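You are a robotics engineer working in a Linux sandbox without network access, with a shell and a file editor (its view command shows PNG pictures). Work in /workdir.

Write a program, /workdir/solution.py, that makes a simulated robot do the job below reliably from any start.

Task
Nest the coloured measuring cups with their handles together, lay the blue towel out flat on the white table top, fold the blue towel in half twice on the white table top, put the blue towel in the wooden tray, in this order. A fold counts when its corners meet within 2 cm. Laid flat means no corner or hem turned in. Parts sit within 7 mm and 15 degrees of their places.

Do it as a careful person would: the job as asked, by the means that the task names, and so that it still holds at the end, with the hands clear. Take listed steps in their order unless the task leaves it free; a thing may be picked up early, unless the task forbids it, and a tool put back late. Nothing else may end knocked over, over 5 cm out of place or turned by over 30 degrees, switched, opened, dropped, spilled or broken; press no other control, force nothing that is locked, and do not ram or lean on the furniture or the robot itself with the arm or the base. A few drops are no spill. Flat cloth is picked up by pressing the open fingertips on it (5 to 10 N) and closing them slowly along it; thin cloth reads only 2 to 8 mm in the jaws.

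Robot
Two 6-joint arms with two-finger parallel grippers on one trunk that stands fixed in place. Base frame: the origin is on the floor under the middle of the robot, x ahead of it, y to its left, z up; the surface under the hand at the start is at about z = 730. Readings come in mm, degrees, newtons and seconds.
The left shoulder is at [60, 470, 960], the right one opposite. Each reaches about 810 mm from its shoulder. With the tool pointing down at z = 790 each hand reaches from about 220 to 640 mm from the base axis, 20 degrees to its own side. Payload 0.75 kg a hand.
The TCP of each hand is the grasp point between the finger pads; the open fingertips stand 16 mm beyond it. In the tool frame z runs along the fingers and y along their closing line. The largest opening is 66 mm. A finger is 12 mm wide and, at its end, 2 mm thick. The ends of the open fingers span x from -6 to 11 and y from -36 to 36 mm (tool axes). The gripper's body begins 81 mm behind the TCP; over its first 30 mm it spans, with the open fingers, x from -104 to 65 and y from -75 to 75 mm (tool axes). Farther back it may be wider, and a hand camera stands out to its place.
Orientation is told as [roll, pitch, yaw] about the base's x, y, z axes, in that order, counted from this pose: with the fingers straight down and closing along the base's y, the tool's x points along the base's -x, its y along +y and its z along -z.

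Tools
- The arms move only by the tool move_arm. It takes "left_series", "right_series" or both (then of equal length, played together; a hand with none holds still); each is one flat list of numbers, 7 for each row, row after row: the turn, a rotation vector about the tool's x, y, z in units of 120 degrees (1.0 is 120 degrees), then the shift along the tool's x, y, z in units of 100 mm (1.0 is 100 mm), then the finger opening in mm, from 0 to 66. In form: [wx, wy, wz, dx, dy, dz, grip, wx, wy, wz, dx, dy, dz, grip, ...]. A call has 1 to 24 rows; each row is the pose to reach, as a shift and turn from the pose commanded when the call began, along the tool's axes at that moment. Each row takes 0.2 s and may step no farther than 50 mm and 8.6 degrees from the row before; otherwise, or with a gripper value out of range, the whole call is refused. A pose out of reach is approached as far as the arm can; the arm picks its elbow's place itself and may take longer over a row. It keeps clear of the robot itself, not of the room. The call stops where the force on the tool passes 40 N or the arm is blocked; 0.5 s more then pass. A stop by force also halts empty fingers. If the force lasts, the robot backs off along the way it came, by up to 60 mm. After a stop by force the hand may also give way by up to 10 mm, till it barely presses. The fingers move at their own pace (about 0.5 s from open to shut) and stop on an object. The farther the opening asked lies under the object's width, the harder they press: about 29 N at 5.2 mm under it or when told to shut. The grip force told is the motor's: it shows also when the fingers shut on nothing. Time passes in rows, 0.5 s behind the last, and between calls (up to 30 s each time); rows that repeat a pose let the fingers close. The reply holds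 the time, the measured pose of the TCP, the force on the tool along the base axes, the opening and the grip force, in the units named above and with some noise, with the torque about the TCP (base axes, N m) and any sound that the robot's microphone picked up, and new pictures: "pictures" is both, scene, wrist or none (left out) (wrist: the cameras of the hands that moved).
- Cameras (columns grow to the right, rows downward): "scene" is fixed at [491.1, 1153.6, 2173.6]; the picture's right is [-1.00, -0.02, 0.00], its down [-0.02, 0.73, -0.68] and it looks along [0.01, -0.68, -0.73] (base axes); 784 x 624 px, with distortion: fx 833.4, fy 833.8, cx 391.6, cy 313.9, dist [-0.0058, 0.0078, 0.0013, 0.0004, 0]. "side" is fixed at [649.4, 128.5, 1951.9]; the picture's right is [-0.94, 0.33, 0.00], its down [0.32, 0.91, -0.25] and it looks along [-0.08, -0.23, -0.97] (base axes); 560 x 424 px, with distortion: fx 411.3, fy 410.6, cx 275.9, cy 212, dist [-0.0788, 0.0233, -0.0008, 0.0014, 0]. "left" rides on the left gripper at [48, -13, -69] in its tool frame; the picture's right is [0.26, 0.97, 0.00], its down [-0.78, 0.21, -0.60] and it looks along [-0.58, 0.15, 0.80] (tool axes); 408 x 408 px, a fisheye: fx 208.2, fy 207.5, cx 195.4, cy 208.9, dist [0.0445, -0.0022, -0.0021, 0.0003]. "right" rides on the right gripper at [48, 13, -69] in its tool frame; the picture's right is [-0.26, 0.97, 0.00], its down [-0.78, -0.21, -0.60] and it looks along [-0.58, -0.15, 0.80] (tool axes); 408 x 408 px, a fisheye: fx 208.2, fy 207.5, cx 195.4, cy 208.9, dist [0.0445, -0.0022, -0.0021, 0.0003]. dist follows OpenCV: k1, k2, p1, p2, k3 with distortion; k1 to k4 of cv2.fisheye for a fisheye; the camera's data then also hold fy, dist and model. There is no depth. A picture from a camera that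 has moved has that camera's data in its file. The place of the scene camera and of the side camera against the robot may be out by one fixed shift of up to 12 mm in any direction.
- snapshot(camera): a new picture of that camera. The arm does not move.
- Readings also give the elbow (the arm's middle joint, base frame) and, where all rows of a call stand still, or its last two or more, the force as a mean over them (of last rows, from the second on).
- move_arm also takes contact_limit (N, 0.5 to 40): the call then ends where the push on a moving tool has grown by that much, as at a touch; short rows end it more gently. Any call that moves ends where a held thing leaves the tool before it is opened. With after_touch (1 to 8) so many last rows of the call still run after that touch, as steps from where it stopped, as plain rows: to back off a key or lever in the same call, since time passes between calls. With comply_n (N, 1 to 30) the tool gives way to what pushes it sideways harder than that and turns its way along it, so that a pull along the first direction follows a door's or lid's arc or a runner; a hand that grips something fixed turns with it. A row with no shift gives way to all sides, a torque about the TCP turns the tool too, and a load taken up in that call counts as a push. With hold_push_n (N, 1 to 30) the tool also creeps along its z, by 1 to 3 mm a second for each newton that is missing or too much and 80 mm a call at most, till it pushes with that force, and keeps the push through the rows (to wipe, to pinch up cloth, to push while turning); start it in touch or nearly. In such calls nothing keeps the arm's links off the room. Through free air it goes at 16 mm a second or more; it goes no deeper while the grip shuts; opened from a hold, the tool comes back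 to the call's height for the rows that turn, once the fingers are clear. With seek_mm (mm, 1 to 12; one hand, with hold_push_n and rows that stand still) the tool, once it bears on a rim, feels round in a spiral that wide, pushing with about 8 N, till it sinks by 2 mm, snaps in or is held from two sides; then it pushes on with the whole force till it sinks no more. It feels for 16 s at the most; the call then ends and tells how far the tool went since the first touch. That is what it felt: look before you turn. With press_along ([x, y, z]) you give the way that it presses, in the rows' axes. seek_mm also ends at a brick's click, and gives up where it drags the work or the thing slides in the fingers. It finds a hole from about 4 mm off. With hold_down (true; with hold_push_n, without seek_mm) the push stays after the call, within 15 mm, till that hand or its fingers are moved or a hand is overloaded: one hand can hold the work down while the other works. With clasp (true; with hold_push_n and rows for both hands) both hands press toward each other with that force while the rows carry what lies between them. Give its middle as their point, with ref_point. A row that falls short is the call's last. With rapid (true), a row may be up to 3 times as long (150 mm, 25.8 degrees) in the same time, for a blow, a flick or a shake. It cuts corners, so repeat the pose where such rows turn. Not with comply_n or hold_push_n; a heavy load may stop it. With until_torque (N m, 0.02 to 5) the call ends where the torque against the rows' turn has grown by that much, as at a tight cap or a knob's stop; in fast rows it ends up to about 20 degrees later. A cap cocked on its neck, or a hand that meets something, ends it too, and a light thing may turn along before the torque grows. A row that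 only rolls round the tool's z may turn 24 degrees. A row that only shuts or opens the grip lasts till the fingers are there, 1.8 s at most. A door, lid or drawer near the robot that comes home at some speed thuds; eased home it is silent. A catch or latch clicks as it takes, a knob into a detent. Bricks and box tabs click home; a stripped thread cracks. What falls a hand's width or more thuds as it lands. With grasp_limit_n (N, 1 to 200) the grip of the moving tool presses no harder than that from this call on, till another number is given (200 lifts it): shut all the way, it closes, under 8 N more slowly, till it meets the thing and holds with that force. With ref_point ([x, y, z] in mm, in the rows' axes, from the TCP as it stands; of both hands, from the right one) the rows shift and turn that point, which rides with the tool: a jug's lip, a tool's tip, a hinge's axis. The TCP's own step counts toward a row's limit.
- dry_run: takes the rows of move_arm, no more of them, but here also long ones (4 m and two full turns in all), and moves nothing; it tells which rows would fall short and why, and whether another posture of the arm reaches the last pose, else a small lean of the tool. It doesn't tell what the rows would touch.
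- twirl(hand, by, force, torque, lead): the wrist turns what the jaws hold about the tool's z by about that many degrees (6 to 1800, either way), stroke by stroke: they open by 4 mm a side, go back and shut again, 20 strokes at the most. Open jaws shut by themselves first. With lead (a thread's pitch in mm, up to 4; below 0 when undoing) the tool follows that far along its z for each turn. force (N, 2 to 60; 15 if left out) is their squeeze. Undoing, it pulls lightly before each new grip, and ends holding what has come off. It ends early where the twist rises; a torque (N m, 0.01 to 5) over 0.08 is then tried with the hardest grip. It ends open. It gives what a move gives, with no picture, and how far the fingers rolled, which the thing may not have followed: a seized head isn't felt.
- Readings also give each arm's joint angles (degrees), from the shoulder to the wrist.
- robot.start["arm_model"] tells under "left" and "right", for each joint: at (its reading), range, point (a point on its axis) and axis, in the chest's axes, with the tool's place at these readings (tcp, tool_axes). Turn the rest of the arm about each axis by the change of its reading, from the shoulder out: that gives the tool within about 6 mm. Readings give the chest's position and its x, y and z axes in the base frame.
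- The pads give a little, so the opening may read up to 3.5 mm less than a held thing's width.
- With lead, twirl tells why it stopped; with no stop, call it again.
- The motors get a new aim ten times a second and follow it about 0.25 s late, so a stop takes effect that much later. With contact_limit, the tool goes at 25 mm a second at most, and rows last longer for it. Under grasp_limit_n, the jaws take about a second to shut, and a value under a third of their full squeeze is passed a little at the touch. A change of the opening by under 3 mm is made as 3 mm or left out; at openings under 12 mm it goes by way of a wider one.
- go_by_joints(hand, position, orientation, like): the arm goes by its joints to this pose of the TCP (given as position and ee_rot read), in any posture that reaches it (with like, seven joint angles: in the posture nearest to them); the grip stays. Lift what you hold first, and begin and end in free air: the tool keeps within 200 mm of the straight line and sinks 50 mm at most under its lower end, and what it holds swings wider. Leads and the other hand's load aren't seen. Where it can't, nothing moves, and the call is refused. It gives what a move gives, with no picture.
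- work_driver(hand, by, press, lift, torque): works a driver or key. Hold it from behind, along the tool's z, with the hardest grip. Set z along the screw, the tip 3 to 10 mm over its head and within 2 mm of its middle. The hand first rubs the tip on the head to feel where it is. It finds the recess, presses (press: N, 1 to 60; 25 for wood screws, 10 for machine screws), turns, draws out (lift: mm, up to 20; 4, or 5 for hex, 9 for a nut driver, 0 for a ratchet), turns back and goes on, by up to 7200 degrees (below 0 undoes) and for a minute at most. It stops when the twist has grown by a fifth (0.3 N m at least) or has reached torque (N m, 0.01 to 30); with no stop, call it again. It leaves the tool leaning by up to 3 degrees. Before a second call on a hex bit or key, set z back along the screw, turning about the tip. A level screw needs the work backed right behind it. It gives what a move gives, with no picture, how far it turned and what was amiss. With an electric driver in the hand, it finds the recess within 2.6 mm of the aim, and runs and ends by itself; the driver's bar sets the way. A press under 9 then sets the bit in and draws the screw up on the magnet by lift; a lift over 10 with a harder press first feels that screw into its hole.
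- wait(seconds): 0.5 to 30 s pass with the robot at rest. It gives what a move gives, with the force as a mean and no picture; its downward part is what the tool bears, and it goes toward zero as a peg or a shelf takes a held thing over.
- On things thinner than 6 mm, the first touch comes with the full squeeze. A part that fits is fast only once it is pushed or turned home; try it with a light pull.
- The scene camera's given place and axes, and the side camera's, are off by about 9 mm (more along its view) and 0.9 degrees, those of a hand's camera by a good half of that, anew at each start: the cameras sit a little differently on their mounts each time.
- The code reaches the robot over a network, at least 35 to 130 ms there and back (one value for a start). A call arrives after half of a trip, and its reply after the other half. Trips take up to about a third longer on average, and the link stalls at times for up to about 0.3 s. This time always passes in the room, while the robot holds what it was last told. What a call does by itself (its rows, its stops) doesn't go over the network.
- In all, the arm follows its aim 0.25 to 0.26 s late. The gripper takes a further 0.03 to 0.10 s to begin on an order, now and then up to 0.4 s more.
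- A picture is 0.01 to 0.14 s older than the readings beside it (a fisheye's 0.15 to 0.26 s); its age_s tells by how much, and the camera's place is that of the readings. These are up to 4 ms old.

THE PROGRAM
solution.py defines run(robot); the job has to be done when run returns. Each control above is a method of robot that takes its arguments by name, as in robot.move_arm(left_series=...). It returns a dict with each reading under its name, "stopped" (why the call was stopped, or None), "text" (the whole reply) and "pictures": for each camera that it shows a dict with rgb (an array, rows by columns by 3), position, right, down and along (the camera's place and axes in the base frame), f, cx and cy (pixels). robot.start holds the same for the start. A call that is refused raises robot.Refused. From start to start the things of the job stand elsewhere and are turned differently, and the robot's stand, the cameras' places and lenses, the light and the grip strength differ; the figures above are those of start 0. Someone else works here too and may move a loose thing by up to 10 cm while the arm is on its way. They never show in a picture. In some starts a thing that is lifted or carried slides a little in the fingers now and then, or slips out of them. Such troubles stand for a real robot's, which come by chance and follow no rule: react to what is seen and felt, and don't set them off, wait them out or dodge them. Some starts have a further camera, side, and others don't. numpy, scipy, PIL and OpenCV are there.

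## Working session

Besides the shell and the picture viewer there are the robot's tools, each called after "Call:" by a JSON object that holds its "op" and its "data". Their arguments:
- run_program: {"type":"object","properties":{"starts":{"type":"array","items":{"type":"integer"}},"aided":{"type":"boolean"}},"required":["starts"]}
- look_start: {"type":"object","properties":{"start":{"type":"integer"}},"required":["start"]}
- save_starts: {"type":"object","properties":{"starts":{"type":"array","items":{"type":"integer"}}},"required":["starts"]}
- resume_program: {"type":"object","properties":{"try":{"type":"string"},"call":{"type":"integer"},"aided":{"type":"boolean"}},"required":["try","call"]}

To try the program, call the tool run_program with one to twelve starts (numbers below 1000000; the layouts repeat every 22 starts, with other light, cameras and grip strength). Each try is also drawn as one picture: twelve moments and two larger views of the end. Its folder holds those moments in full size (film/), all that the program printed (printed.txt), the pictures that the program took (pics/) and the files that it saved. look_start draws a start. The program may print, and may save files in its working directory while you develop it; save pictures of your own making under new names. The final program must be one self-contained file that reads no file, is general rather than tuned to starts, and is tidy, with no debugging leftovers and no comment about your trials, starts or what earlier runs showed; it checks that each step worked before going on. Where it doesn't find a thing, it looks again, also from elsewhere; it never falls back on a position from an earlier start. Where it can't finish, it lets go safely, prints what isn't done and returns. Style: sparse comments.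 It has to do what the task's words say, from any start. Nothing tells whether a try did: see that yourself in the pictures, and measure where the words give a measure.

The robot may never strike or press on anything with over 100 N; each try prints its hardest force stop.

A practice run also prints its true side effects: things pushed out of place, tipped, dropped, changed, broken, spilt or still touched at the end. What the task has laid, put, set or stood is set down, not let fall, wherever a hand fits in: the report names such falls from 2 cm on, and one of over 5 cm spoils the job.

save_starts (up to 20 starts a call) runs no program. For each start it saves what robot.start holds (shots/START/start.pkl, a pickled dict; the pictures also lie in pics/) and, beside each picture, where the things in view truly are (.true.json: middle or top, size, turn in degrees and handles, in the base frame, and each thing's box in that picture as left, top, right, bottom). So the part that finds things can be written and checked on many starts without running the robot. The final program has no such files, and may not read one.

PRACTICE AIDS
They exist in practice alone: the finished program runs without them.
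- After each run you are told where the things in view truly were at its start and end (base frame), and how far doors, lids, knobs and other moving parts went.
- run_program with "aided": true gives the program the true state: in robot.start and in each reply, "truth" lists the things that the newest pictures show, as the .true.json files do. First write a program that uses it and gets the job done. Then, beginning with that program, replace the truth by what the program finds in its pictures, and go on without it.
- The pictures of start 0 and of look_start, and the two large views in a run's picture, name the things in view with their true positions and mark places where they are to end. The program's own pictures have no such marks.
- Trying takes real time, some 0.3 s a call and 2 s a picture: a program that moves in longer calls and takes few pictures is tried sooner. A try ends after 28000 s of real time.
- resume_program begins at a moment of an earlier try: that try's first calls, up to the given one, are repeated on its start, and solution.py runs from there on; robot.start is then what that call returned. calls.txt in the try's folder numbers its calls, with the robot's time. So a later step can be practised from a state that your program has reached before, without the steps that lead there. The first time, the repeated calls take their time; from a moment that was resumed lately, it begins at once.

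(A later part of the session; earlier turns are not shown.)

View /workdir/tmp/t.png

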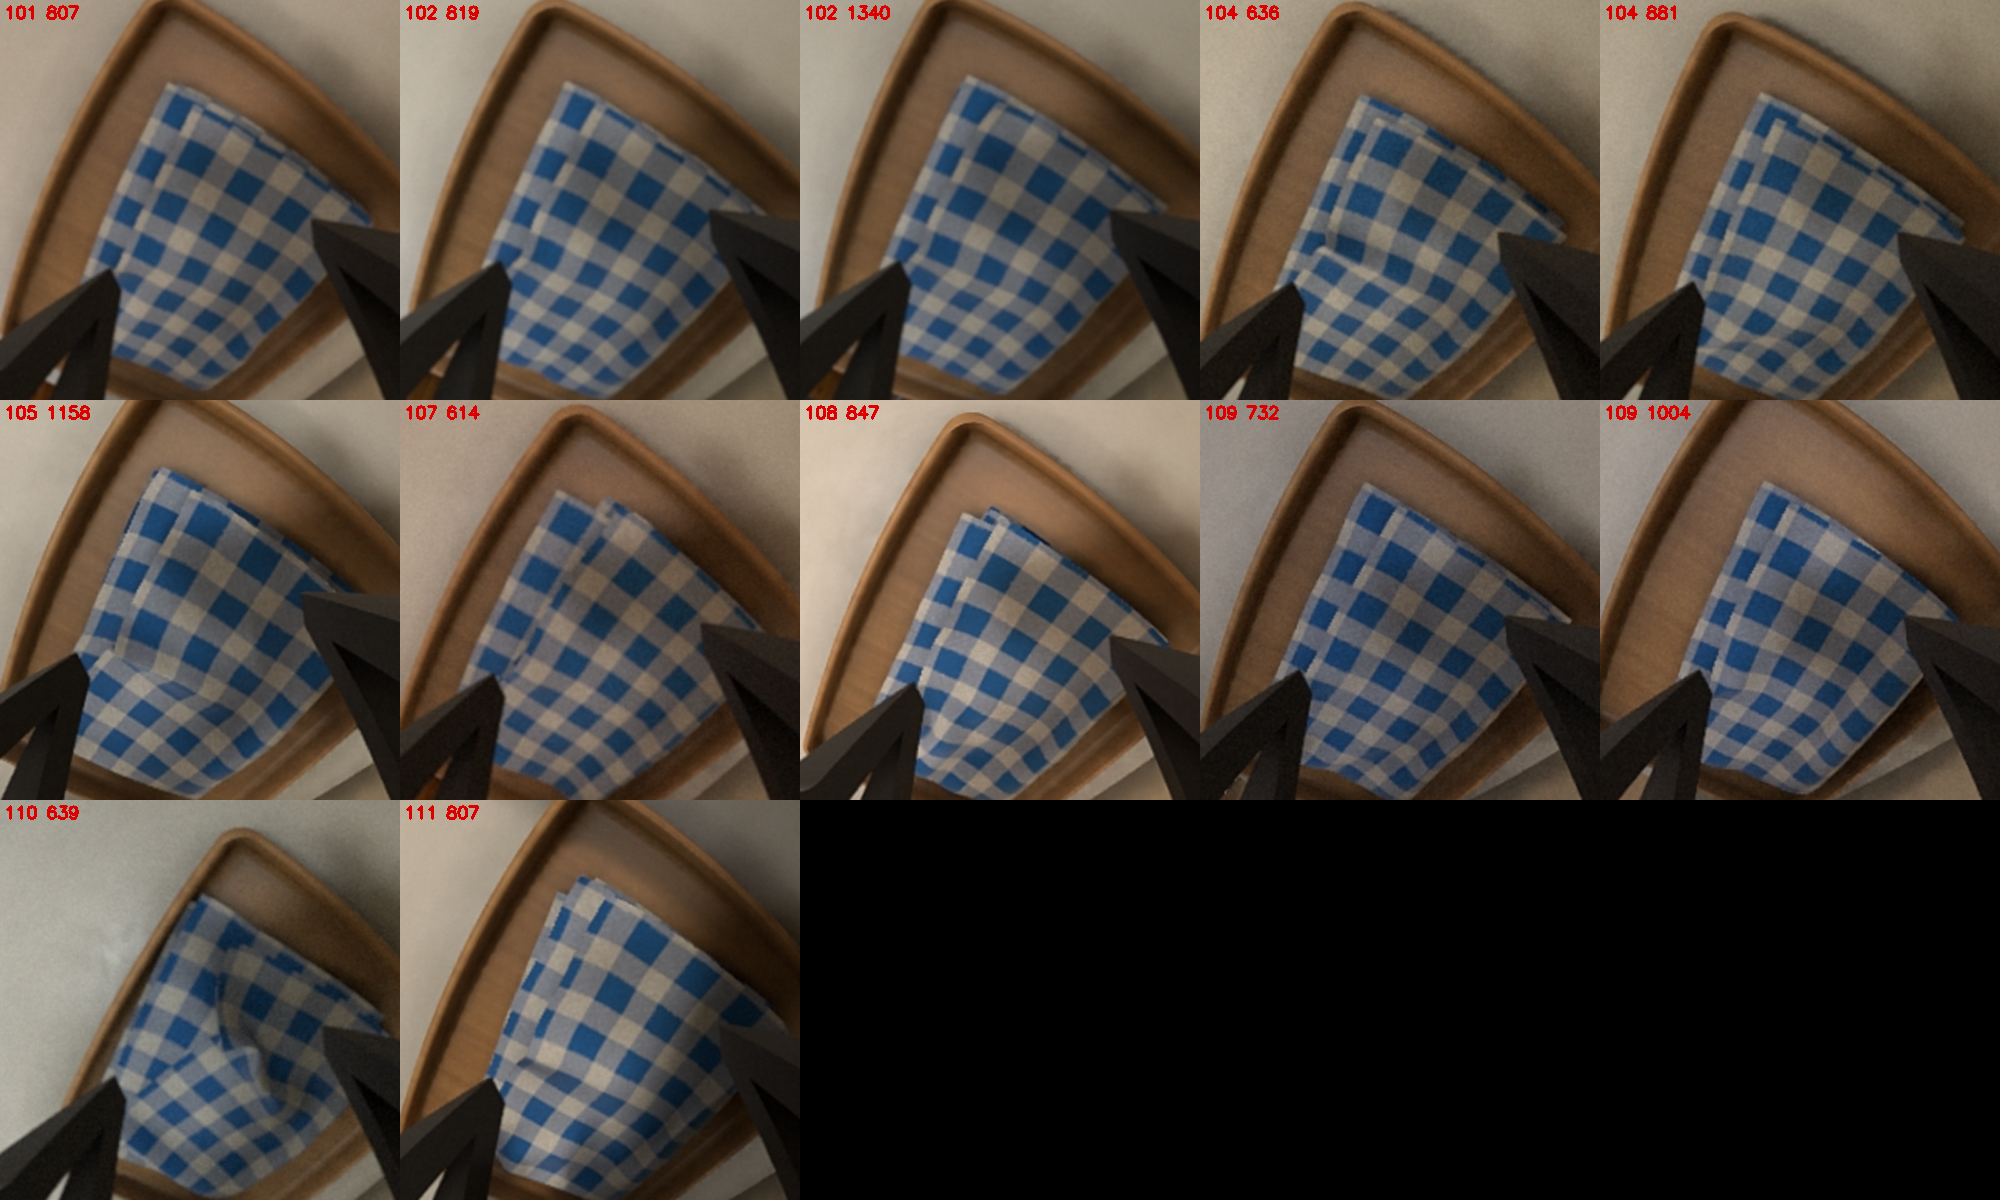

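```bash
cd /workdir && cat src/p7_towel.py
```

```text
# ---------------------------------------------------------------- spreading, folding and stowing the towel

# Stations of the first fold: distance from the crease's place, height, roll of the hands, share of the right one's lean.
FIRST_FOLD = [(100, 230, 0, 1), (200, 230, 5, 1), (262, 225, 10, 1), (246, 202, 15, 1), (215, 190, 15, 1), (185, 173, 15, 1),
              (140, 140, 20, 0.85), (70, 70, 22, 0.5), (20, 10, 25, 0.25)]
FIRST_WAY, SECOND_WAY = 5.0, -5.0
# The first crease is set a little aslant, since the second fold and the stowing draw the top layer inward.
CREASE_ASIDE = -1.0, -5.0
SIZES = [(WIDTH - 7, LENGTH - 7), (LENGTH / 2 - 7, WIDTH - 3), (WIDTH / 2 - 2, LENGTH / 2 - 7)]
HANG = 262.0
MEET = 16.5
PATIENCE, ROUND = 2000.0, 300.0


class Towel:
    def __init__(self, rig, cups):
        self.rig, self.cups = rig, cups
        self.sides = {rig.left: 1, rig.right: -1}
        self.tray = self.heights = self.lane = self.near = self.pattern = None
        self.middle = -90.0
        self.laid = []
        self.misses = self.trails = self.lays = self.refolds = 0

    # What is where

    def look_at_tray(self, pictures=1):
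        """Finds the tray and notes how high things stand on the table. Returns the pictures."""
        rig, arm, views = self.rig, self.rig.right, []
        arm.grip = OPEN
        place = at((450, -470), 0) if self.tray is None else self.tray[:3, 3]
        for aside in ((0, -70), (90, 0), (-90, 0), (0, 150)):
            bring(rig, {arm: outstretched(arm, fingertips(at(place[:2] + aside, TABLE + 270), 90))})
            views += rig.look(arm)
            tray = find_tray(views)
            if tray is not None:
                self.tray = tray
                if len(views) >= pictures and norm((tray[:3, 3] - place)[:2]) < 45 + 100 * (len(views) > 1):
                    break
        if self.tray is None:
            raise Trouble("the tray is not to be seen")
        outside = (np.abs(carry(inv(self.tray), MAP)[..., :2]) - np.array(TRAY[:2]) / 2).max(-1)
        self.heights = np.float32(np.where(outside > 0, 0, np.where(outside > -12, TRAY[2], TRAY_FLOOR)))
        for cup in self.cups:
            for point, radius in zip(*cup.footprint()):
                self.heights[norm((MAP - point)[..., :2]) < radius] = cup.foot + cup.height - TABLE
        lane, ys = self.heights[:, np.abs(MAP[0, :, 0] - 430) < 150].any(1), MAP[:, 0, 1]
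        self.lane = ys[lane & (ys < -90)].max(initial=-400), ys[lane & (ys > -90)].min(initial=220)
        self.middle = np.clip(np.mean(self.lane), -130, -55)
        return views

    def overlook(self, place):
        """Takes the hands high above a place, which gives a point and a yaw per arm."""
        for arm in place:
            arm.grip = OPEN
        bring(self.rig, {arm: outstretched(arm, fingertips(at(point, TABLE + 235), yaw)) for arm, (point, yaw) in place.items()})

    def chart(self, *places):
        views = []
        for place in places:
            self.overlook(place)
            views += self.rig.look(*place)
        return Chart(views)

    def lookouts(self):
        return [{arm: ((x, self.middle + 15 + side * aside), -10 * side) for arm, side in self.sides.items()}
                for x, aside in ((335, 150), (490, 170))]

    def scan(self):
        chart = self.chart(*self.lookouts())
        self.near = near_edge(chart.views) if self.near is None else self.near
        return chart

    def touches(self, T):
        points = carry(T, HAND)
        heights = on_map(cv2.dilate(self.heights, disc(7)), points[None])[0]
        return ((heights > TRAY_FLOOR) & (points[:, 2] < TABLE + heights + 8)).any()

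    # Taking hold and letting go

    def pinch_pose(self, arm, bites, slack=20, flips=(0,)):
        """The easiest pose for one of the pinches, each a point and the bearing of its ridge; or None."""
        options = []
        for rank, (point, yaw) in enumerate(bites):
            point = at(point, TABLE + min(TRAY_FLOOR, on_map(self.heights, point[None, None])[0, 0]))
            for twist, flip, lean in itertools.product(range(-slack, slack + 1, 10), flips, (0, 10, -10, 20, -20, 28, -28, 35, -35)):
                T = fingertips(point, yaw + twist + flip, lean)
                if strain(arm, T) < 578 and clearance(T) > 0:
                    options.append((15 * rank + abs(lean) + 2 * abs(twist) + 0.1 * flip + 0.6 * max(0, strain(arm, T) - 550), T))
        for _, T in sorted(options, key=lambda option: option[0]):
            qs = [reach_for(arm, shifted(T, UP * h)) for h in (0, 80)]
            if all(q is not None and arm.room(q) > 2 and q[4] > 12 for q in qs) and not self.touches(T):
                return T
        return None

    def bites(self, chart, corner):
        """Pinches at the corner; after a miss they lie farther in and come in the other order."""
        bites = [(point + heading(corner.inward) * 5 * (self.misses % 4), yaw) for point, yaw in chart.bites(corner, PINCH)]
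        return bites[::-1] if self.misses % 2 else bites

    def pinch(self, poses):
        rig, arms = self.rig, list(poses)
        hover(rig, poses, PINCH)
        alight(rig, poses)
        rub(rig, arms, 9, PRESS + 1.5 * (self.misses % 3))
        nip(rig, arms)
        print('   shut', [(arm.name, tip_of(poses[arm]).round(), arm.width, arm.squeeze) for arm in poses])  # DEBUG
        self.misses += 1
        if not all(arm.holds() for arm in arms):
            rub(rig, arms, PINCH)
            raise Trouble("a pinch missed the towel")
        sweep(rig, [{arm: shifted(arm.wanted(), UP * h) for arm in arms} for h in (8, 25, 70)], 35)
        note(rig.robot, 'pinch', w=[(arm.name, arm.width, arm.squeeze) for arm in poses])  # DEBUG
        self.misses = 0

    def withdraw(self, arms):
        """Opens the hands that are low and lifts them clear."""
        arms = [arm for arm in arms if tip_of(arm.wanted())[2] < TABLE + 110]
        if arms:
            self.rig.fingers(arms, PINCH)
            self.rig.follow({arm: [outstretched(arm, shifted(arm.wanted(), UP * h)) for h in (25, 100)] for arm in arms})

    def retried(self, arm, attempt):
        """Lets one hand try up to three times while the other keeps its hold."""
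        for retries in (2, 1, 0):
            try:
                return attempt()
            except Trouble as trouble:
                if not retries or not any(other.holds() for other in self.rig.arms if other is not arm):
                    raise
                print(trouble)
                self.withdraw([arm])

    def let_go(self):
        """Lays down whatever the hands still hold and lifts them clear."""
        rig, paths = self.rig, {}
        holding = [arm for arm in rig.arms if arm.holds()]
        self.withdraw([arm for arm in rig.arms if arm not in holding])
        if len(holding) == 1:
            park(rig, rig.left if holding[0] is rig.right else rig.right)
        for arm in holding:
            spot = tip = tip_of(arm.wanted())
            if tip[2] > TABLE + 130:
                aside = 180 if len(holding) == 2 else 80
                spot = at(tip[:2].clip((320, self.middle - aside), (520, self.middle + aside)), 0)
            low = TABLE + 18 + on_map(cv2.dilate(self.heights, disc(45)), spot[None, None])[0, 0]
            yaw = bearing(arm.wanted()[:3, 1]) - 90
            paths[arm] = [outstretched(arm, fingertips(at(spot, z), yaw)) for z in ((tip[2] + low) / 2, low)]
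        if holding:
            rig.follow(paths, step=25)
            self.withdraw(holding)

    def recover(self):
        try:
            self.let_go()
        except Trouble:
            self.rig.fingers(self.rig.arms, PINCH)
            park(self.rig, *self.rig.arms)

    # From a heap to a bare hem

    def grab(self, chart):
        """Pinches the heap with the right hand, best by the corner that has trailed. Else the left hand draws it nearer."""
        rig = self.rig
        corners = sorted(chart.corners, key=lambda corner: corner.tip[1] * (-1 if self.trails else 1) - 20 * corner.square)
        inside = MAP[cv2.erode(chart.mask, disc(20)) > 0][::60]
        spots = [self.bites(chart, corner) for corner in corners]
        spots += [[(point, 45), (point, -45)] for point in inside[norm(inside - rig.right.shoulder).argsort()]]
        for arm, other in (rig.arms[::-1], rig.arms):
            for bites in spots[self.misses // 2:] + spots:
                grasp = self.pinch_pose(arm, bites, 40)
                if grasp is not None:
                    park(rig, other)
                    self.pinch({arm: grasp})
                    if arm is rig.left:
                        sweep(rig, [{arm: outstretched(arm, fingertips(np.array([380, -60, TABLE + 250]), -45))}])
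                    return
        raise Trouble("the towel is out of reach")

    def trail(self):
        """Hangs the towel from the right hand and draws it out so that its lowest corner trails. Returns its length."""
        rig, left, right = self.rig, self.rig.left, self.rig.right
        top = np.array([360, 88, TABLE + 535])
        bring(rig, {right: outstretched(right, fingertips(np.array([380, -120, TABLE + 300]), 20, 20, 50))})
        sweep(rig, [{right: fingertips(top, 60, 80)}], 30)
        left.grip = OPEN
        bring(rig, {left: fingertips(np.array([370, 320, TABLE + 140]), -92, 40)})
        length = hanging_length(rig.look(left)[0], tip_of(right.tool()))
        note(rig.robot, 'hang', length=length, tip=tip_of(right.tool()))  # DEBUG
        scale = np.clip(length + 20, 320, 520)
        sweep(rig, [{right: outstretched(right, fingertips(np.array([x, top[1] - scale * run, TABLE + scale * height]), yaw, 22))}
                    for x, run, height, yaw in ((358, 0.04, 0.94, 65), (355, 0.21, 0.8, 75), (350, 0.58, 0.51, 90), (340, 0.94, 0.21, 90))])
        return length

    def take_end(self):
        """Pinches the trailing corner with the left hand."""
        left = self.rig.left
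        chart = self.chart({left: ((310, 0), 0)}, {left: ((390, -60), 0)})
        corner = max(chart.corners, key=lambda corner: corner.tip[1], default=None)
        if corner is None:
            raise Trouble("the towel's lowest corner is not to be seen")
        note(self.rig.robot, 'end', corner=corner.__dict__)  # DEBUG
        grasp = self.pinch_pose(left, self.bites(chart, corner), 40)
        if grasp is None:
            raise Trouble("the towel's lowest corner is out of reach")
        self.pinch({left: grasp})

    def take_hem(self):
        """Pinches the far end of the long hem that starts in the left hand. Returns the hem, or None if it is covered."""
        right = self.rig.right
        chart = self.chart({right: ((310, self.middle - 150), 10)}, {right: ((350, self.middle - 20), 20)})
        held = at(tip_of(self.rig.left.tool()), TABLE) + 28 * heading(90)
        options = [(chart.hem(held, corner.tip), corner) for corner in chart.corners
                   if 370 < norm(corner.tip - held) < 460 and corner.tip[0] < held[0] - 120]
        score, corner = max(options, key=lambda option: option[0], default=(0, None))
        note(self.rig.robot, 'hem', score=score, held=held, corner=corner and corner.__dict__)  # DEBUG
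        grips = self.corner_grips(chart, {right: corner}, corner.tip - held) if score > 0.6 else None
        if grips is None:
            return None
        self.pinch(grips)
        return corner.tip - held

    def double_over(self, chart):
        """Lays the towel out doubled along a diagonal, which bares a long hem, and opens it by that hem."""
        rig, left, right = self.rig, self.rig.left, self.rig.right
        self.laid = []
        self.grab(chart)
        if not right.holds():
            return self.let_go()
        length = self.trail()
        self.trails += 1
        if length < 395 - 5 * self.trails:
            return self.let_go()
        self.retried(left, self.take_end)
        self.trails = 0

        def pair(x, height, width):
            return {arm: outstretched(arm, fingertips(np.array([x, self.middle - 12 + side * width / 2, TABLE + height]), -90 * side, 10))
                    for arm, side in self.sides.items()}

        width = min(norm(tip_of(left.tool()) - tip_of(right.tool())), 410)
        sweep(rig, [pair(340, 240, width)], 25)
        width = tauten(rig, lambda width: pair(330, 320, width), width, 455, 18)
        self.drape_away(lambda x, height: pair(x, height, width), 235 if width > 385 else HANG)
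        self.withdraw([right])
        hem = self.retried(right, self.take_hem)
        return self.withdraw([left]) if hem is None else self.lay_roughly(hem)

    # From a bare hem to a flat towel

    def hems(self, chart):
        """Long hems that lie on top: how promising each is, its corners from the left, and whether it is near and clean."""
        found = []
        for a, b in itertools.permutations(chart.corners, 2):
            length = norm(b.tip - a.tip)
            if 335 < length < 455 and abs((b.tip - a.tip)[1]) > 200:
                score, bulge, near = chart.hem(a.tip, b.tip), chart.bulge(a.tip, b.tip), b.tip[1] < a.tip[1]
                print('   hem', a.tip[:2], b.tip[:2], round(score, 2), a.square, b.square, round(bulge))  # DEBUG
                if score > 0.6:
                    clean = a.square and b.square and length > 402 and bulge < 13 + len(self.laid)
                    score += a.square + b.square + clean - bulge / 20 + near * (not self.laid)
                    if self.laid[-1:] == [near]:
                        score -= 1.5 if near and self.laid[-2:] != [True] * 2 else 5
                    found.append((score, (a, b) if near else (b, a), near and clean))
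        return sorted(found, key=lambda option: -option[0])

    @staticmethod
    def crease_lean(arm, point, yaw):
        return next((lean for lean in range(20, 36, 2) if strain(arm, fingertips(point, yaw, lean)) < 556), 36)

    def threshold(self):
        """The least x at which the hands may start to lay the towel away from the robot."""
        return max(self.near - 20, 225)

    def site(self):
        """The middle of the place for the flat towel, and the bearing of its short sides."""
        free, taken = (cv2.distanceTransform(np.uint8(mask), cv2.DIST_L2, 5) * CELL for mask in (self.heights == 0, self.heights > 0))
        free -= taken
        s, t = np.meshgrid(np.linspace(-WIDTH / 2, WIDTH / 2 + 60, 12), [-LENGTH / 2, LENGTH / 2])
        best = -math.inf, None
        for angle in (-12, -8, -4, 0):
            d, n = heading(angle), heading(angle + 90)
            for x, y in itertools.product(range(390, 461, 10), range(-120, -29, 5)):
                middle = np.array([x, y, TABLE])
                sides = middle + s[..., None] * d + t[..., None] * n
                camera = middle - 110 * d + (LENGTH / 2 + 45) * n
                ends = {arm: middle - side * 126 * d for arm, side in self.sides.items()}
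                ends = {arm: fingertips(end, angle, self.crease_lean(arm, end, angle)) for arm, end in ends.items()}
< truncated lines 291-406 >
...) + 95) > 25:
            return False
        if roughly or blunt < 7 + leeway:
            return True
        return Chart(chart.views + self.corner_views(chart.rectangle())).flaws(*SIZES[0])[1] < 8.5 + leeway

    def pat(self, box):
        """Strokes the two far corners outward and presses them down, since pinches leave them standing up."""
        rig, poses, inward = self.rig, {}, {}
        for arm, k in zip(rig.arms, (3, 2)):
            inward[arm] = unit(unit(box[k - 1] - box[k]) + unit(box[k - 3] - box[k]))
            T = self.pinch_pose(arm, [(box[k] + 8 * inward[arm], bearing(inward[arm]) + 90)], 0, (0, 180))
            if T is not None:
                poses[arm] = shifted(T, 14 * at(T[:2, 2], 0))
        if poses:
            def inside(s, height):
                return {arm: shifted(T, s * inward[arm] + UP * height) for arm, T in poses.items()}

            hover(rig, inside(30, 0), 3)
            rig.lower(inside(30, 0), [22, 12, 7])
            rig.follow({arm: [inside(*point)[arm] for point in ((8, 5), (0, 1))] for arm in poses}, step=4)
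            rig.send({arm: arm.aims([arm.goal] * 6, 6) for arm in poses}, landed=True)
            rise(rig, list(poses))

    # The first fold

    def bar(self, centre, width, trailing, leans, roll=0):
        """The hands' poses at the two ends of a crease, facing each other."""
        return {arm: tilted(fingertips(centre + side * width / 2 * heading(trailing + 90), trailing - 90 * side, side * lean), roll, trailing)
                for (arm, side), lean in zip(self.sides.items(), leans)}

    def corner_chart(self, arm, corner, way, level):
        """Looks down on the near left corner of a cloth that runs the given way."""
        arm.grip = OPEN
        bring(self.rig, {arm: outstretched(arm, fingertips(at(corner + 55 * heading(way - 45), level + 100), way - 45))})
        chart = Chart(self.rig.look(arm), level)
        if not chart.found:
            raise Trouble("the towel's corner is not to be seen")
        return chart

    def find_crease(self, chart):
        """Brings the hands over the towel's middle line. Returns its middle, their distance, its normal and their leans."""
        rig, box = self.rig, chart.rectangle()
        edges = np.array([box[0] + box[1], box[2] + box[3]]) / 2
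        along = unit(edges[1] - edges[0])
        aside = np.cross(UP, along)
        stripe = math.copysign(8, dark_stripe(chart.shade, edges.mean(0) - 35 * along, aside, along))
        for inset in range(18, 52, 3):
            ends = edges + np.outer([inset, -18], along)
            leans = np.array([self.crease_lean(arm, end, bearing(along)) for arm, end in zip(rig.arms, ends)])
            leans[0] = max(leans[0], leans[1] - 3)
            if clearance(fingertips(ends[0], bearing(along), leans[0])) > 2:
                break
        width = norm(ends[1] - ends[0])
        # The checks, seen from near by, mark the middle line more finely than the outline does.
        hover(rig, self.bar(ends.mean(0), width, bearing(aside), leans), PINCH)
        shade = mosaic(rig.look(*rig.arms), blueness, TABLE + 2)[0]
        shifts = np.array([dark_stripe(shade, end, aside, way * along) for end, way in zip(ends, (1, -1))]) - stripe
        ends += np.outer(((shifts + CHECKS / 2) % CHECKS - CHECKS / 2).clip(-9, 9) + CREASE_ASIDE, aside)
        note(rig.robot, 'crease', ends=ends, shifts=shifts, stripe=stripe, box=box, leans=leans)  # DEBUG
        return ends.mean(0), width, bearing(ends[1] - ends[0]) + 90, leans

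    def pinch_crease(self, poses):
        rig = self.rig
        alight(rig, poses)
        rub(rig, rig.arms, 11, 6)
        nip(rig, rig.arms)
        if not all(arm.holds() and arm.width < 15 for arm in rig.arms):
            rub(rig, rig.arms, PINCH, 6)
            rise(rig, rig.arms)
            raise Trouble("the crease did not come up between the fingers")

    def fold_once(self, chart):
        """Pinches both ends of the middle line, lifts it, and lays the doubled towel down with the crease farthest."""
        rig, d, box = self.rig, heading(FIRST_WAY), chart.rectangle()
        # This corner ends on top, where its stripes will tell how far it lies from the others.
        way = bearing(box[3] - box[0])
        self.pattern = self.corner_chart(rig.left, box[0], way, TABLE + 1).stripes(way)
        middle, width, lying, leans = self.find_crease(chart)
        self.pinch_crease(self.bar(middle, width, lying, leans))
        place = np.array([self.threshold() + 265, max(-165, self.lane[0] + 172), TABLE])
        stations = [(middle + UP * h, width + wider, lying, leans, 0) for h, wider in ((10, 0), (40, 2), (218, 4))]
        stations += [(place - s * d + UP * height, width + 4, FIRST_WAY if k else (lying + FIRST_WAY) / 2, leans * [1, share], -roll)
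                     for k, (s, height, roll, share) in enumerate(FIRST_FOLD)]
        stations = [{arm: rolled(arm, T, station[2], 30) for arm, T in self.bar(*station).items()} for station in stations]
        sweep(rig, stations[:6])
        sweep(rig, stations[6:], 15)
        rig.fingers(rig.arms, 24)
        rig.follow({arm: [outstretched(arm, shifted(T, UP * height + s * d)) for s, height in ((22, 14), (34, 70))]
                    for arm, T in stations[-1].items()}, step=15)

    # The second fold

    def take_side(self, box):
        """Takes the halved towel by its left side. The right hand lifts the crease so that the left one gets under both layers."""
        rig, left, right = self.rig, self.rig.left, self.rig.right
        along, hinge = unit(box[0] - box[3]), unit(box[2] - box[0])
        outward, depth = wrap(bearing(along) - 90), 24 + 6 * (self.misses % 3)
        pin = box[3] - 20 * heading(outward) + depth * along

        def page(*angles):
            tips = [box[0] + turn(angle * hinge) @ (pin - box[0]) + 3 * UP for angle in angles]
            sweep(rig, [{right: outstretched(right, tilted(fingertips(tip, outward, lean), 22, outward + 90))} for tip in tips], 15)

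        def under(depth, height, opening=OPEN):
            return jaws(box[0] - 35 * along - depth * heading(outward) + UP * height, outward - 180, opening, 45, flip=180)

        self.misses += 1
        lean = scoop(rig, right, pin, outward + 90, depth + 18, 4, 4)
        probe(rig, 'spine', 'right')  # DEBUG
        page(5, 25, 45, 70)
        left.grip = OPEN
        bring(rig, {left: under(-40, 85)})
        rig.move(left, under(-22, 50))
        rig.lower({left: under(-12, 3)}, [22, 10, 1])
        rig.move(left, under(20, 3), step=6)
        page(50, 30)
        openings = steps(OPEN, 8)
        stroke(rig, {left: [under(20, 4, opening) for opening in openings]}, openings, 0)
        nip(rig, [left])
        probe(rig, 'bite', 'left')  # DEBUG
        if not left.holds():
            raise Trouble("the open corner did not come between the fingers")
        self.misses = 0
        return outward

    def side_held(self, tip, height, way, roll, spin, width, ahead=0.0):
        """The hands' poses on the side that they hold, by the left fingertips. The right hand spins as the cloth turns over."""
        left, right = self.rig.arms
        tips = at(tip, TABLE + height) + np.array([0 * UP, ahead * heading(way) - width * heading(way + 90)])
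        aside = np.interp(spin, (0, 90, 135, 165), (24, 46, 30, 18))
        return {left: outstretched(left, tilted(fingertips(tips[0], way - 90), roll, way)),
                right: rolled(right, tilted(fingertips(tips[1], way + spin), aside, way + 90), way, 26)}

    def fold_again(self, box):
        """Hangs the halved towel by one side, lays it out away from the robot, and brings that side back onto the other."""
        rig, left, right = self.rig, self.rig.left, self.rig.right
        way, d, n, hang = SECOND_WAY, heading(SECOND_WAY), heading(SECOND_WAY + 90), WIDTH - 25
        outward = self.take_side(box)
        held, width = tip_of(left.wanted()), min(170, norm(box[3] - box[0]) - 41)
        start = np.array([262, min(10, self.lane[1] - 120), TABLE])
        sweep(rig, [self.side_held(held - s * heading(outward), height, outward - twist, roll, twist, width - slack)
                    for s, height, twist, roll, slack in ((5, 95, 3, -30, 8), (20, 180, 15, -20, 3), (30, hang + 30, 40, -10, 0))])
        sweep(rig, [self.side_held(start + s * d, hang + height, way + twist, 0, 90 - twist, width)
                    for s, height, twist in ((45, 45, 25), (0, 40, 0))], 14)
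        probe(rig, 'uhang', 'scene')  # DEBUG
        path = draping(hang, hang + 45)[:6] + [(203, 113), (170, 97)]
        sweep(rig, [self.side_held(start + s * d, height, way, 0, spin, width)
                    for (s, height), spin in zip(path, (90, 90, 85, 78, 65, 55, 85, 115))], 14)
        chart, corner = Chart(rig.look(left), TABLE + 2), start + 50 * d + 33 * n
        guess = corner  # DEBUG
        if chart.found:
            seen, run = chart.near_left(way)
            if norm(seen - corner) < 75 and abs(run - way) < 25:
                corner, way, d, n = seen, run, heading(run), heading(run + 90)
        note(rig.robot, 'upeek', guess=guess, corner=corner, way=way, tips=[tip_of(a.tool()) for a in rig.arms])  # DEBUG
        *above, end = [self.side_held(corner + (s + 34) * d - 32 * n, height, way, roll, spin, width, -0.4 * roll)
                       for s, height, roll, spin in ((50, 72, 17, 138), (27, 52, 30, 152), (10, 32, 35, 162), (0, 20, 35, 168), (0, 7, 35, 168))]
        sweep(rig, above, 12)
        rig.lower(end, [6, 1])
        probe(rig, 'uclosed', 'scene')  # DEBUG
        rig.fingers([right], 24)
        rig.move(right, *[outstretched(right, shifted(end[right], UP * height - s * n)) for s, height in ((3, 16), (14, 40), (30, 90))], step=10)
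        rig.move(left, shifted(end[left], UP * 4))
        rig.fingers([left], 14)
        rig.move(left, *[tilted(shifted(end[left], UP * height - s * d), -roll, way)
                         for s, height, roll in ((25, 10, 3), (40, 30, 15), (40, 80, 25))], step=10)

    # Stowing

    def stow(self, box):
        """Takes the folded towel by its last crease and draws it, with its open end trailing, into the tray."""
        rig, arm, depth, span = self.rig, self.rig.right, 35, 37
        park(rig, rig.left)
        self.look_at_tray()
        first, last = bearing(box[3] - box[2]) - 90, wrap(yaw_of(self.tray)) - 90
        pin = (box[2] + box[3]) / 2 - depth * heading(first)
        lean = scoop(rig, arm, pin, first + 180, depth + 24, 3, 8, 12)
        pin -= 12 * heading(first)
        probe(rig, 'taken', 'right', 'scene')  # DEBUG
        # The trailing part follows a curve, and the hand keeps ahead of it along the tangent.
        a, b = pin - (span + 31) * heading(first), at(self.tray[:2, 3], TABLE) - 11 * heading(last)
        t = np.linspace(0, 1, 40)[:, None]
        curve = (1 - t)**3 * a + 3 * t * (1 - t)**2 * (a + 70 * heading(first)) + 3 * t**2 * (1 - t) * (b - 170 * heading(last)) + t**3 * b

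        # Fingers that point ahead wrap the cloth around themselves, which keeps the top layer from running ahead.
        def held(point, height, way, roll=42):
            return rolled(arm, tilted(fingertips(at(point, TABLE + height), way + 90, lean), roll, way), way + 180)

        path = [held(pin, 12, first, 0)] + [held(p + span * way, 56, bearing(way)) for p, way in zip(curve, unit(np.gradient(curve, axis=0)))]
        landing = [held(b + (span + s) * heading(last), height, last, roll)
                   for s, height, roll in ((17, 40, 40), (25, 19, 35), (31, 14, 0), (39, 26, -5), (49, 50, -5), (51, 105, 0))]
        sweep(rig, [{arm: T} for T in path + landing[:3]], 15)
        probe(rig, 'landed', 'scene')  # DEBUG
        rig.fingers([arm], 20)
        rig.move(arm, *landing[3:], step=10)

    def stowed(self):
        """Tells whether the towel lies folded within the tray."""
        chart = Chart(self.look_at_tray(3), TABLE + TRAY_FLOOR + 5)
        inside = chart.whole and (np.abs(carry(inv(self.tray), chart.outline)[:, :2]) < np.array(TRAY[:2]) / 2 - 3).all()
        return inside and self.folded(chart, 2, in_tray=True)

    def folded(self, chart, folds, in_tray=False):
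        """Judges the outline and, after the second fold, how far the top corner lies inside of it."""
        if chart.misfit(*SIZES[folds]) > 12 + 3 * folds + 12 * in_tray:
            return False
        if folds == 1:
            return True
        arm, way, floor = (self.rig.right, -90, TRAY_FLOOR) if in_tray else (self.rig.left, 0, 0)
        corner, way = chart.near_left(way)
        apart = self.corner_chart(arm, corner, way, TABLE + floor + 6).inset(way, self.pattern)
        note(self.rig.robot, 'apart', apart=apart, pattern=self.pattern, tray=in_tray, truth=truth_towel(self.rig.robot)); self.apart = apart  # DEBUG
        if apart > MEET + self.refolds / 2:
            print(f"the corners lie {apart:.0f} mm apart")
            self.refolds += 1
            return False
        return True

    def survey(self):
        if self.tray is None:
            self.look_at_tray()
        chart = self.scan()
        if not chart.whole:
            chart = Chart(chart.views + self.look_at_tray(3))
        if not chart.found:
            raise Trouble("the towel is not to be seen")
        return chart

    def finish(self):
        """Looks at the towel and takes the next step, until it is stowed. If a fold turns out badly, it is spread anew."""
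        folds, tries = None, 0
        while self.rig.time < PATIENCE + 300 * (folds is not None):
            try:
                chart = self.survey()
                on_table = not on_map(self.heights, chart.outline[None]).any()
                stages = (folds + 1, folds) if on_table and folds is not None else ()
                reached = next((stage for stage in stages if 0 < stage < 3 and self.folded(chart, stage)), None)
                if reached is None and on_table and self.lies_flat(chart, 8):
                    self.pat(chart.rectangle())
                    chart = self.survey()
                    reached = 0 if self.lies_flat(chart) else None
                tries = tries + 1 if reached == folds else 0
                folds = reached if tries < 3 else None
                if folds is None:
                    self.spread(chart)
                elif folds == 0:
                    self.laid = []
                    self.fold_once(chart)
                elif folds == 1:
                    self.fold_again(chart.rectangle())
                else:
                    self.stow(chart.rectangle())
                    if self.stowed():
                        return
                    if self.rig.time > PATIENCE - ROUND:
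                        break
            except MISHAPS as trouble:
                print(trouble)
                self.recover()
        raise Trouble("the towel is not seen to lie well folded in the tray")
```

```bash
cd /workdir && grep -n "def handle_yaw" -B2 -A75 src/p3_sight.py; cat src/p9_run.py; cat build.py
```

```text
78-        return cv2.filter2D(hull, -1, np.float32(disc / disc.sum() - ring / ring.sum()), borderType=cv2.BORDER_CONSTANT)
79-
80:    def handle_yaw(self, view, place):
81-        """The bearing of the handle, and how clearly it shows."""
82-        yaws = np.arange(0, 360, 2)
83-        along = np.array([heading(a) for a in yaws])[:, None, None]
84-        across = np.cross(UP, along)
85-        reach = np.arange(self.radius + 8, self.radius + HANDLE - 3, 3)[None, :, None, None]
86-        mask = self.mask(view)
87-
88-        def cover(offsets):
89-            points = place + UP * self.height + along * reach + across * np.array(offsets)[:, None]
90-            return sample(mask, view.project(points.reshape(len(yaws), -1, 3))).mean(1)
91-
92-        score = cover([-6, -3, 0, 3, 6]) - cover([-18, -14, 14, 18])
93-        score = (score + np.roll(score, 1) + np.roll(score, -1)) / 3
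94-        return float(yaws[score.argmax()]), float(score.max())
95-
96-    def handle_missing(self, view):
97-        """Tells whether the picture shows something else where the handle should be. Glare may have bleached it."""
98-        low, high, _ = self.colour
99-        tinted = ((view.hue - low + 8) % 360 < high - low + 16) & (view.saturation > 0.1) & ~view.dark
100-        reach = np.arange(self.radius + 10, self.radius + HANDLE - 5, 2)
101-        uv = view.project(carry(self.pose, np.c_[reach, 0 * reach, 0 * reach + self.height]))[None]
102-        coloured = sample(cv2.dilate(cv2.medianBlur(np.uint8(tinted), 3), np.ones((7, 7))), uv)
103-        return ((sample(unblocked(view), uv) > 0.5) & (coloured < 0.5)).mean() > 0.6
104-
105-    def outline(self, eye):
106-        """Points of the silhouette as seen from eye, their tangents and their outward directions."""
107-        radius, height = self.radius, self.height
108-        radial = np.array([heading(a) for a in np.arange(3, 360, 6)])
109-        near = radial @ eye > radius
110-        if self.nested:
111-            radial, near = radial[~near], near[~near]
112-        points = [np.where(near[:, None], radial * (radius - 0.3) + UP * 0.3, radial * radius + UP * height)]
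113-        tangents = [np.cross(UP, radial)]
114-        outward = [radial + np.where(near[:, None], -UP, UP) * 0.7]
115-        if not self.nested and norm(eye[:2]) > radius + 3:
116-            for side in (-1, 1):
117-                r = heading(bearing(eye) + side * math.degrees(math.acos(radius / norm(eye[:2]))))
118-                points.append(r * radius + UP * np.linspace(5, height - 5, 7)[:, None])
119-                tangents.append(np.tile(UP, (7, 1)))
120-                outward.append(np.tile(r, (7, 1)))
121-        x = np.linspace(4, HANDLE - 9, 8)
122-        half = 7.1 + 3.9 * x / HANDLE
123-        rim = np.vstack([np.c_[x, half], np.c_[x, -half], np.c_[[HANDLE] * 3, [-3, 0, 3]]])
124-        rim = np.c_[rim + [radius, 0], np.full(len(rim), height)]
125-        out = np.array([[0, 1, 0]] * 8 + [[0, -1, 0]] * 8 + [[1, 0, 0]] * 3, float)
126-        rim[:, 2] -= 2.5 * (((eye - rim) * out).sum(1) > 0)
127-        return np.vstack(points + [rim]), np.vstack(tangents + [np.cross(UP, out)]), np.vstack(outward + [out])
128-
129-    def edges(self, view, seen, reach):
130-        """Silhouette points, with the pixels and normals of the colour edges found within reach of them.
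131-
132-        seen is the cup's pose in the camera's frame.
133-        """
134-        points, tangents, outward = self.outline(inv(seen)[:3, 3])
135-        uv = view.pixels(carry(seen, points))
136-        along = view.pixels(carry(seen, points + tangents / 2)) - uv
137-        normals = unit(along[:, ::-1] * [1, -1])
138-        normals *= np.sign((normals * (view.pixels(carry(seen, points + outward / 2)) - uv)).sum(1))[:, None]
139-        offsets = np.arange(-reach - 3, reach + 3.01, 0.5)
140-        cut = sample(self.mask(view), uv[:, None] + normals[:, None] * offsets[:, None])
141-        steps = np.lib.stride_tricks.sliding_window_view(cut, 13, 1) @ (np.r_[np.ones(6), 0, -np.ones(6)] / 6)
142-        best = (steps - 0.3 * np.abs(offsets[6:-6]) / reach).argmax(1)
143-        found, offset = steps[np.arange(len(uv)), best] > 0.55, offsets[6:-6][best]
144-        for _ in range(2):
145-            line = uv[:, None] + normals[:, None] * (offset[:, None] + np.arange(-3, 3.01, 0.25))[..., None]
146-            colours = sample(view.image, line)
147-            colours -= 0.75 * colours.mean(2, keepdims=True)
148-            inside, outside = colours[:, :3].mean(1, keepdims=True), colours[:, -3:].mean(1, keepdims=True)
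149-            share = ((colours - outside) * (inside - outside)).sum(2) / (((inside - outside) ** 2).sum(2) + 1e-9)
150-            offset = offset + (share.clip(0, 1).mean(1) - 0.5) * 6.25
151-        found &= sample(np.float32(~view.dark), line[:, -4:]).min(1) > 0.5
152-        return points[found], (uv + normals * offset[:, None])[found], normals[found]
153-
154-    def fit(self, view, guess, spread, reaches=(10, 5, 2.5, 2.5)):
155-        """Refines a pose; spread is the doubt about its six freedoms. Also tells how many edge points agree."""


# ---------------------------------------------------------------- the job

def run(robot):
    rig = Rig(robot)
    nesting = Nesting(rig)
    towel = Towel(rig, nesting.cups)
    todo = [("nesting the cups", nesting.finish, nesting.let_go),
            ("spreading, folding and stowing the towel", towel.finish, towel.let_go),
            ("the last check of the cups", nesting.check, nesting.let_go)]
    try:
        while todo:
            todo[0][1]()
            park(rig, *rig.arms)
            todo.pop(0)
        print("Done.")
    except (Trouble, robot.Refused) as trouble:
        print(f"Not done ({trouble}):", "; ".join(name for name, _, _ in todo))
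        with contextlib.suppress(Trouble, robot.Refused):
            todo[0][2]()
            park(rig, *rig.arms)
import sys,glob
parts=sorted(glob.glob('/workdir/src/p*.py'))
dev=len(sys.argv)>1
if dev: parts=[p for p in parts if 'p9' not in p or '+' in sys.argv]
src=''.join(open(p).read() for p in parts)
if dev: src+=open('/workdir/dev/devlib.py').read()+open(sys.argv[1]).read()
else: src=''.join(l for l in src.splitlines(True) if '# DEBUG' not in l)
open('/workdir/solution.py','w').write(src.rstrip()+'\n')
open('/workdir/dev/lib.py','w').write(''.join(open(p).read() for p in sorted(glob.glob('/workdir/src/p*.py'))))
```

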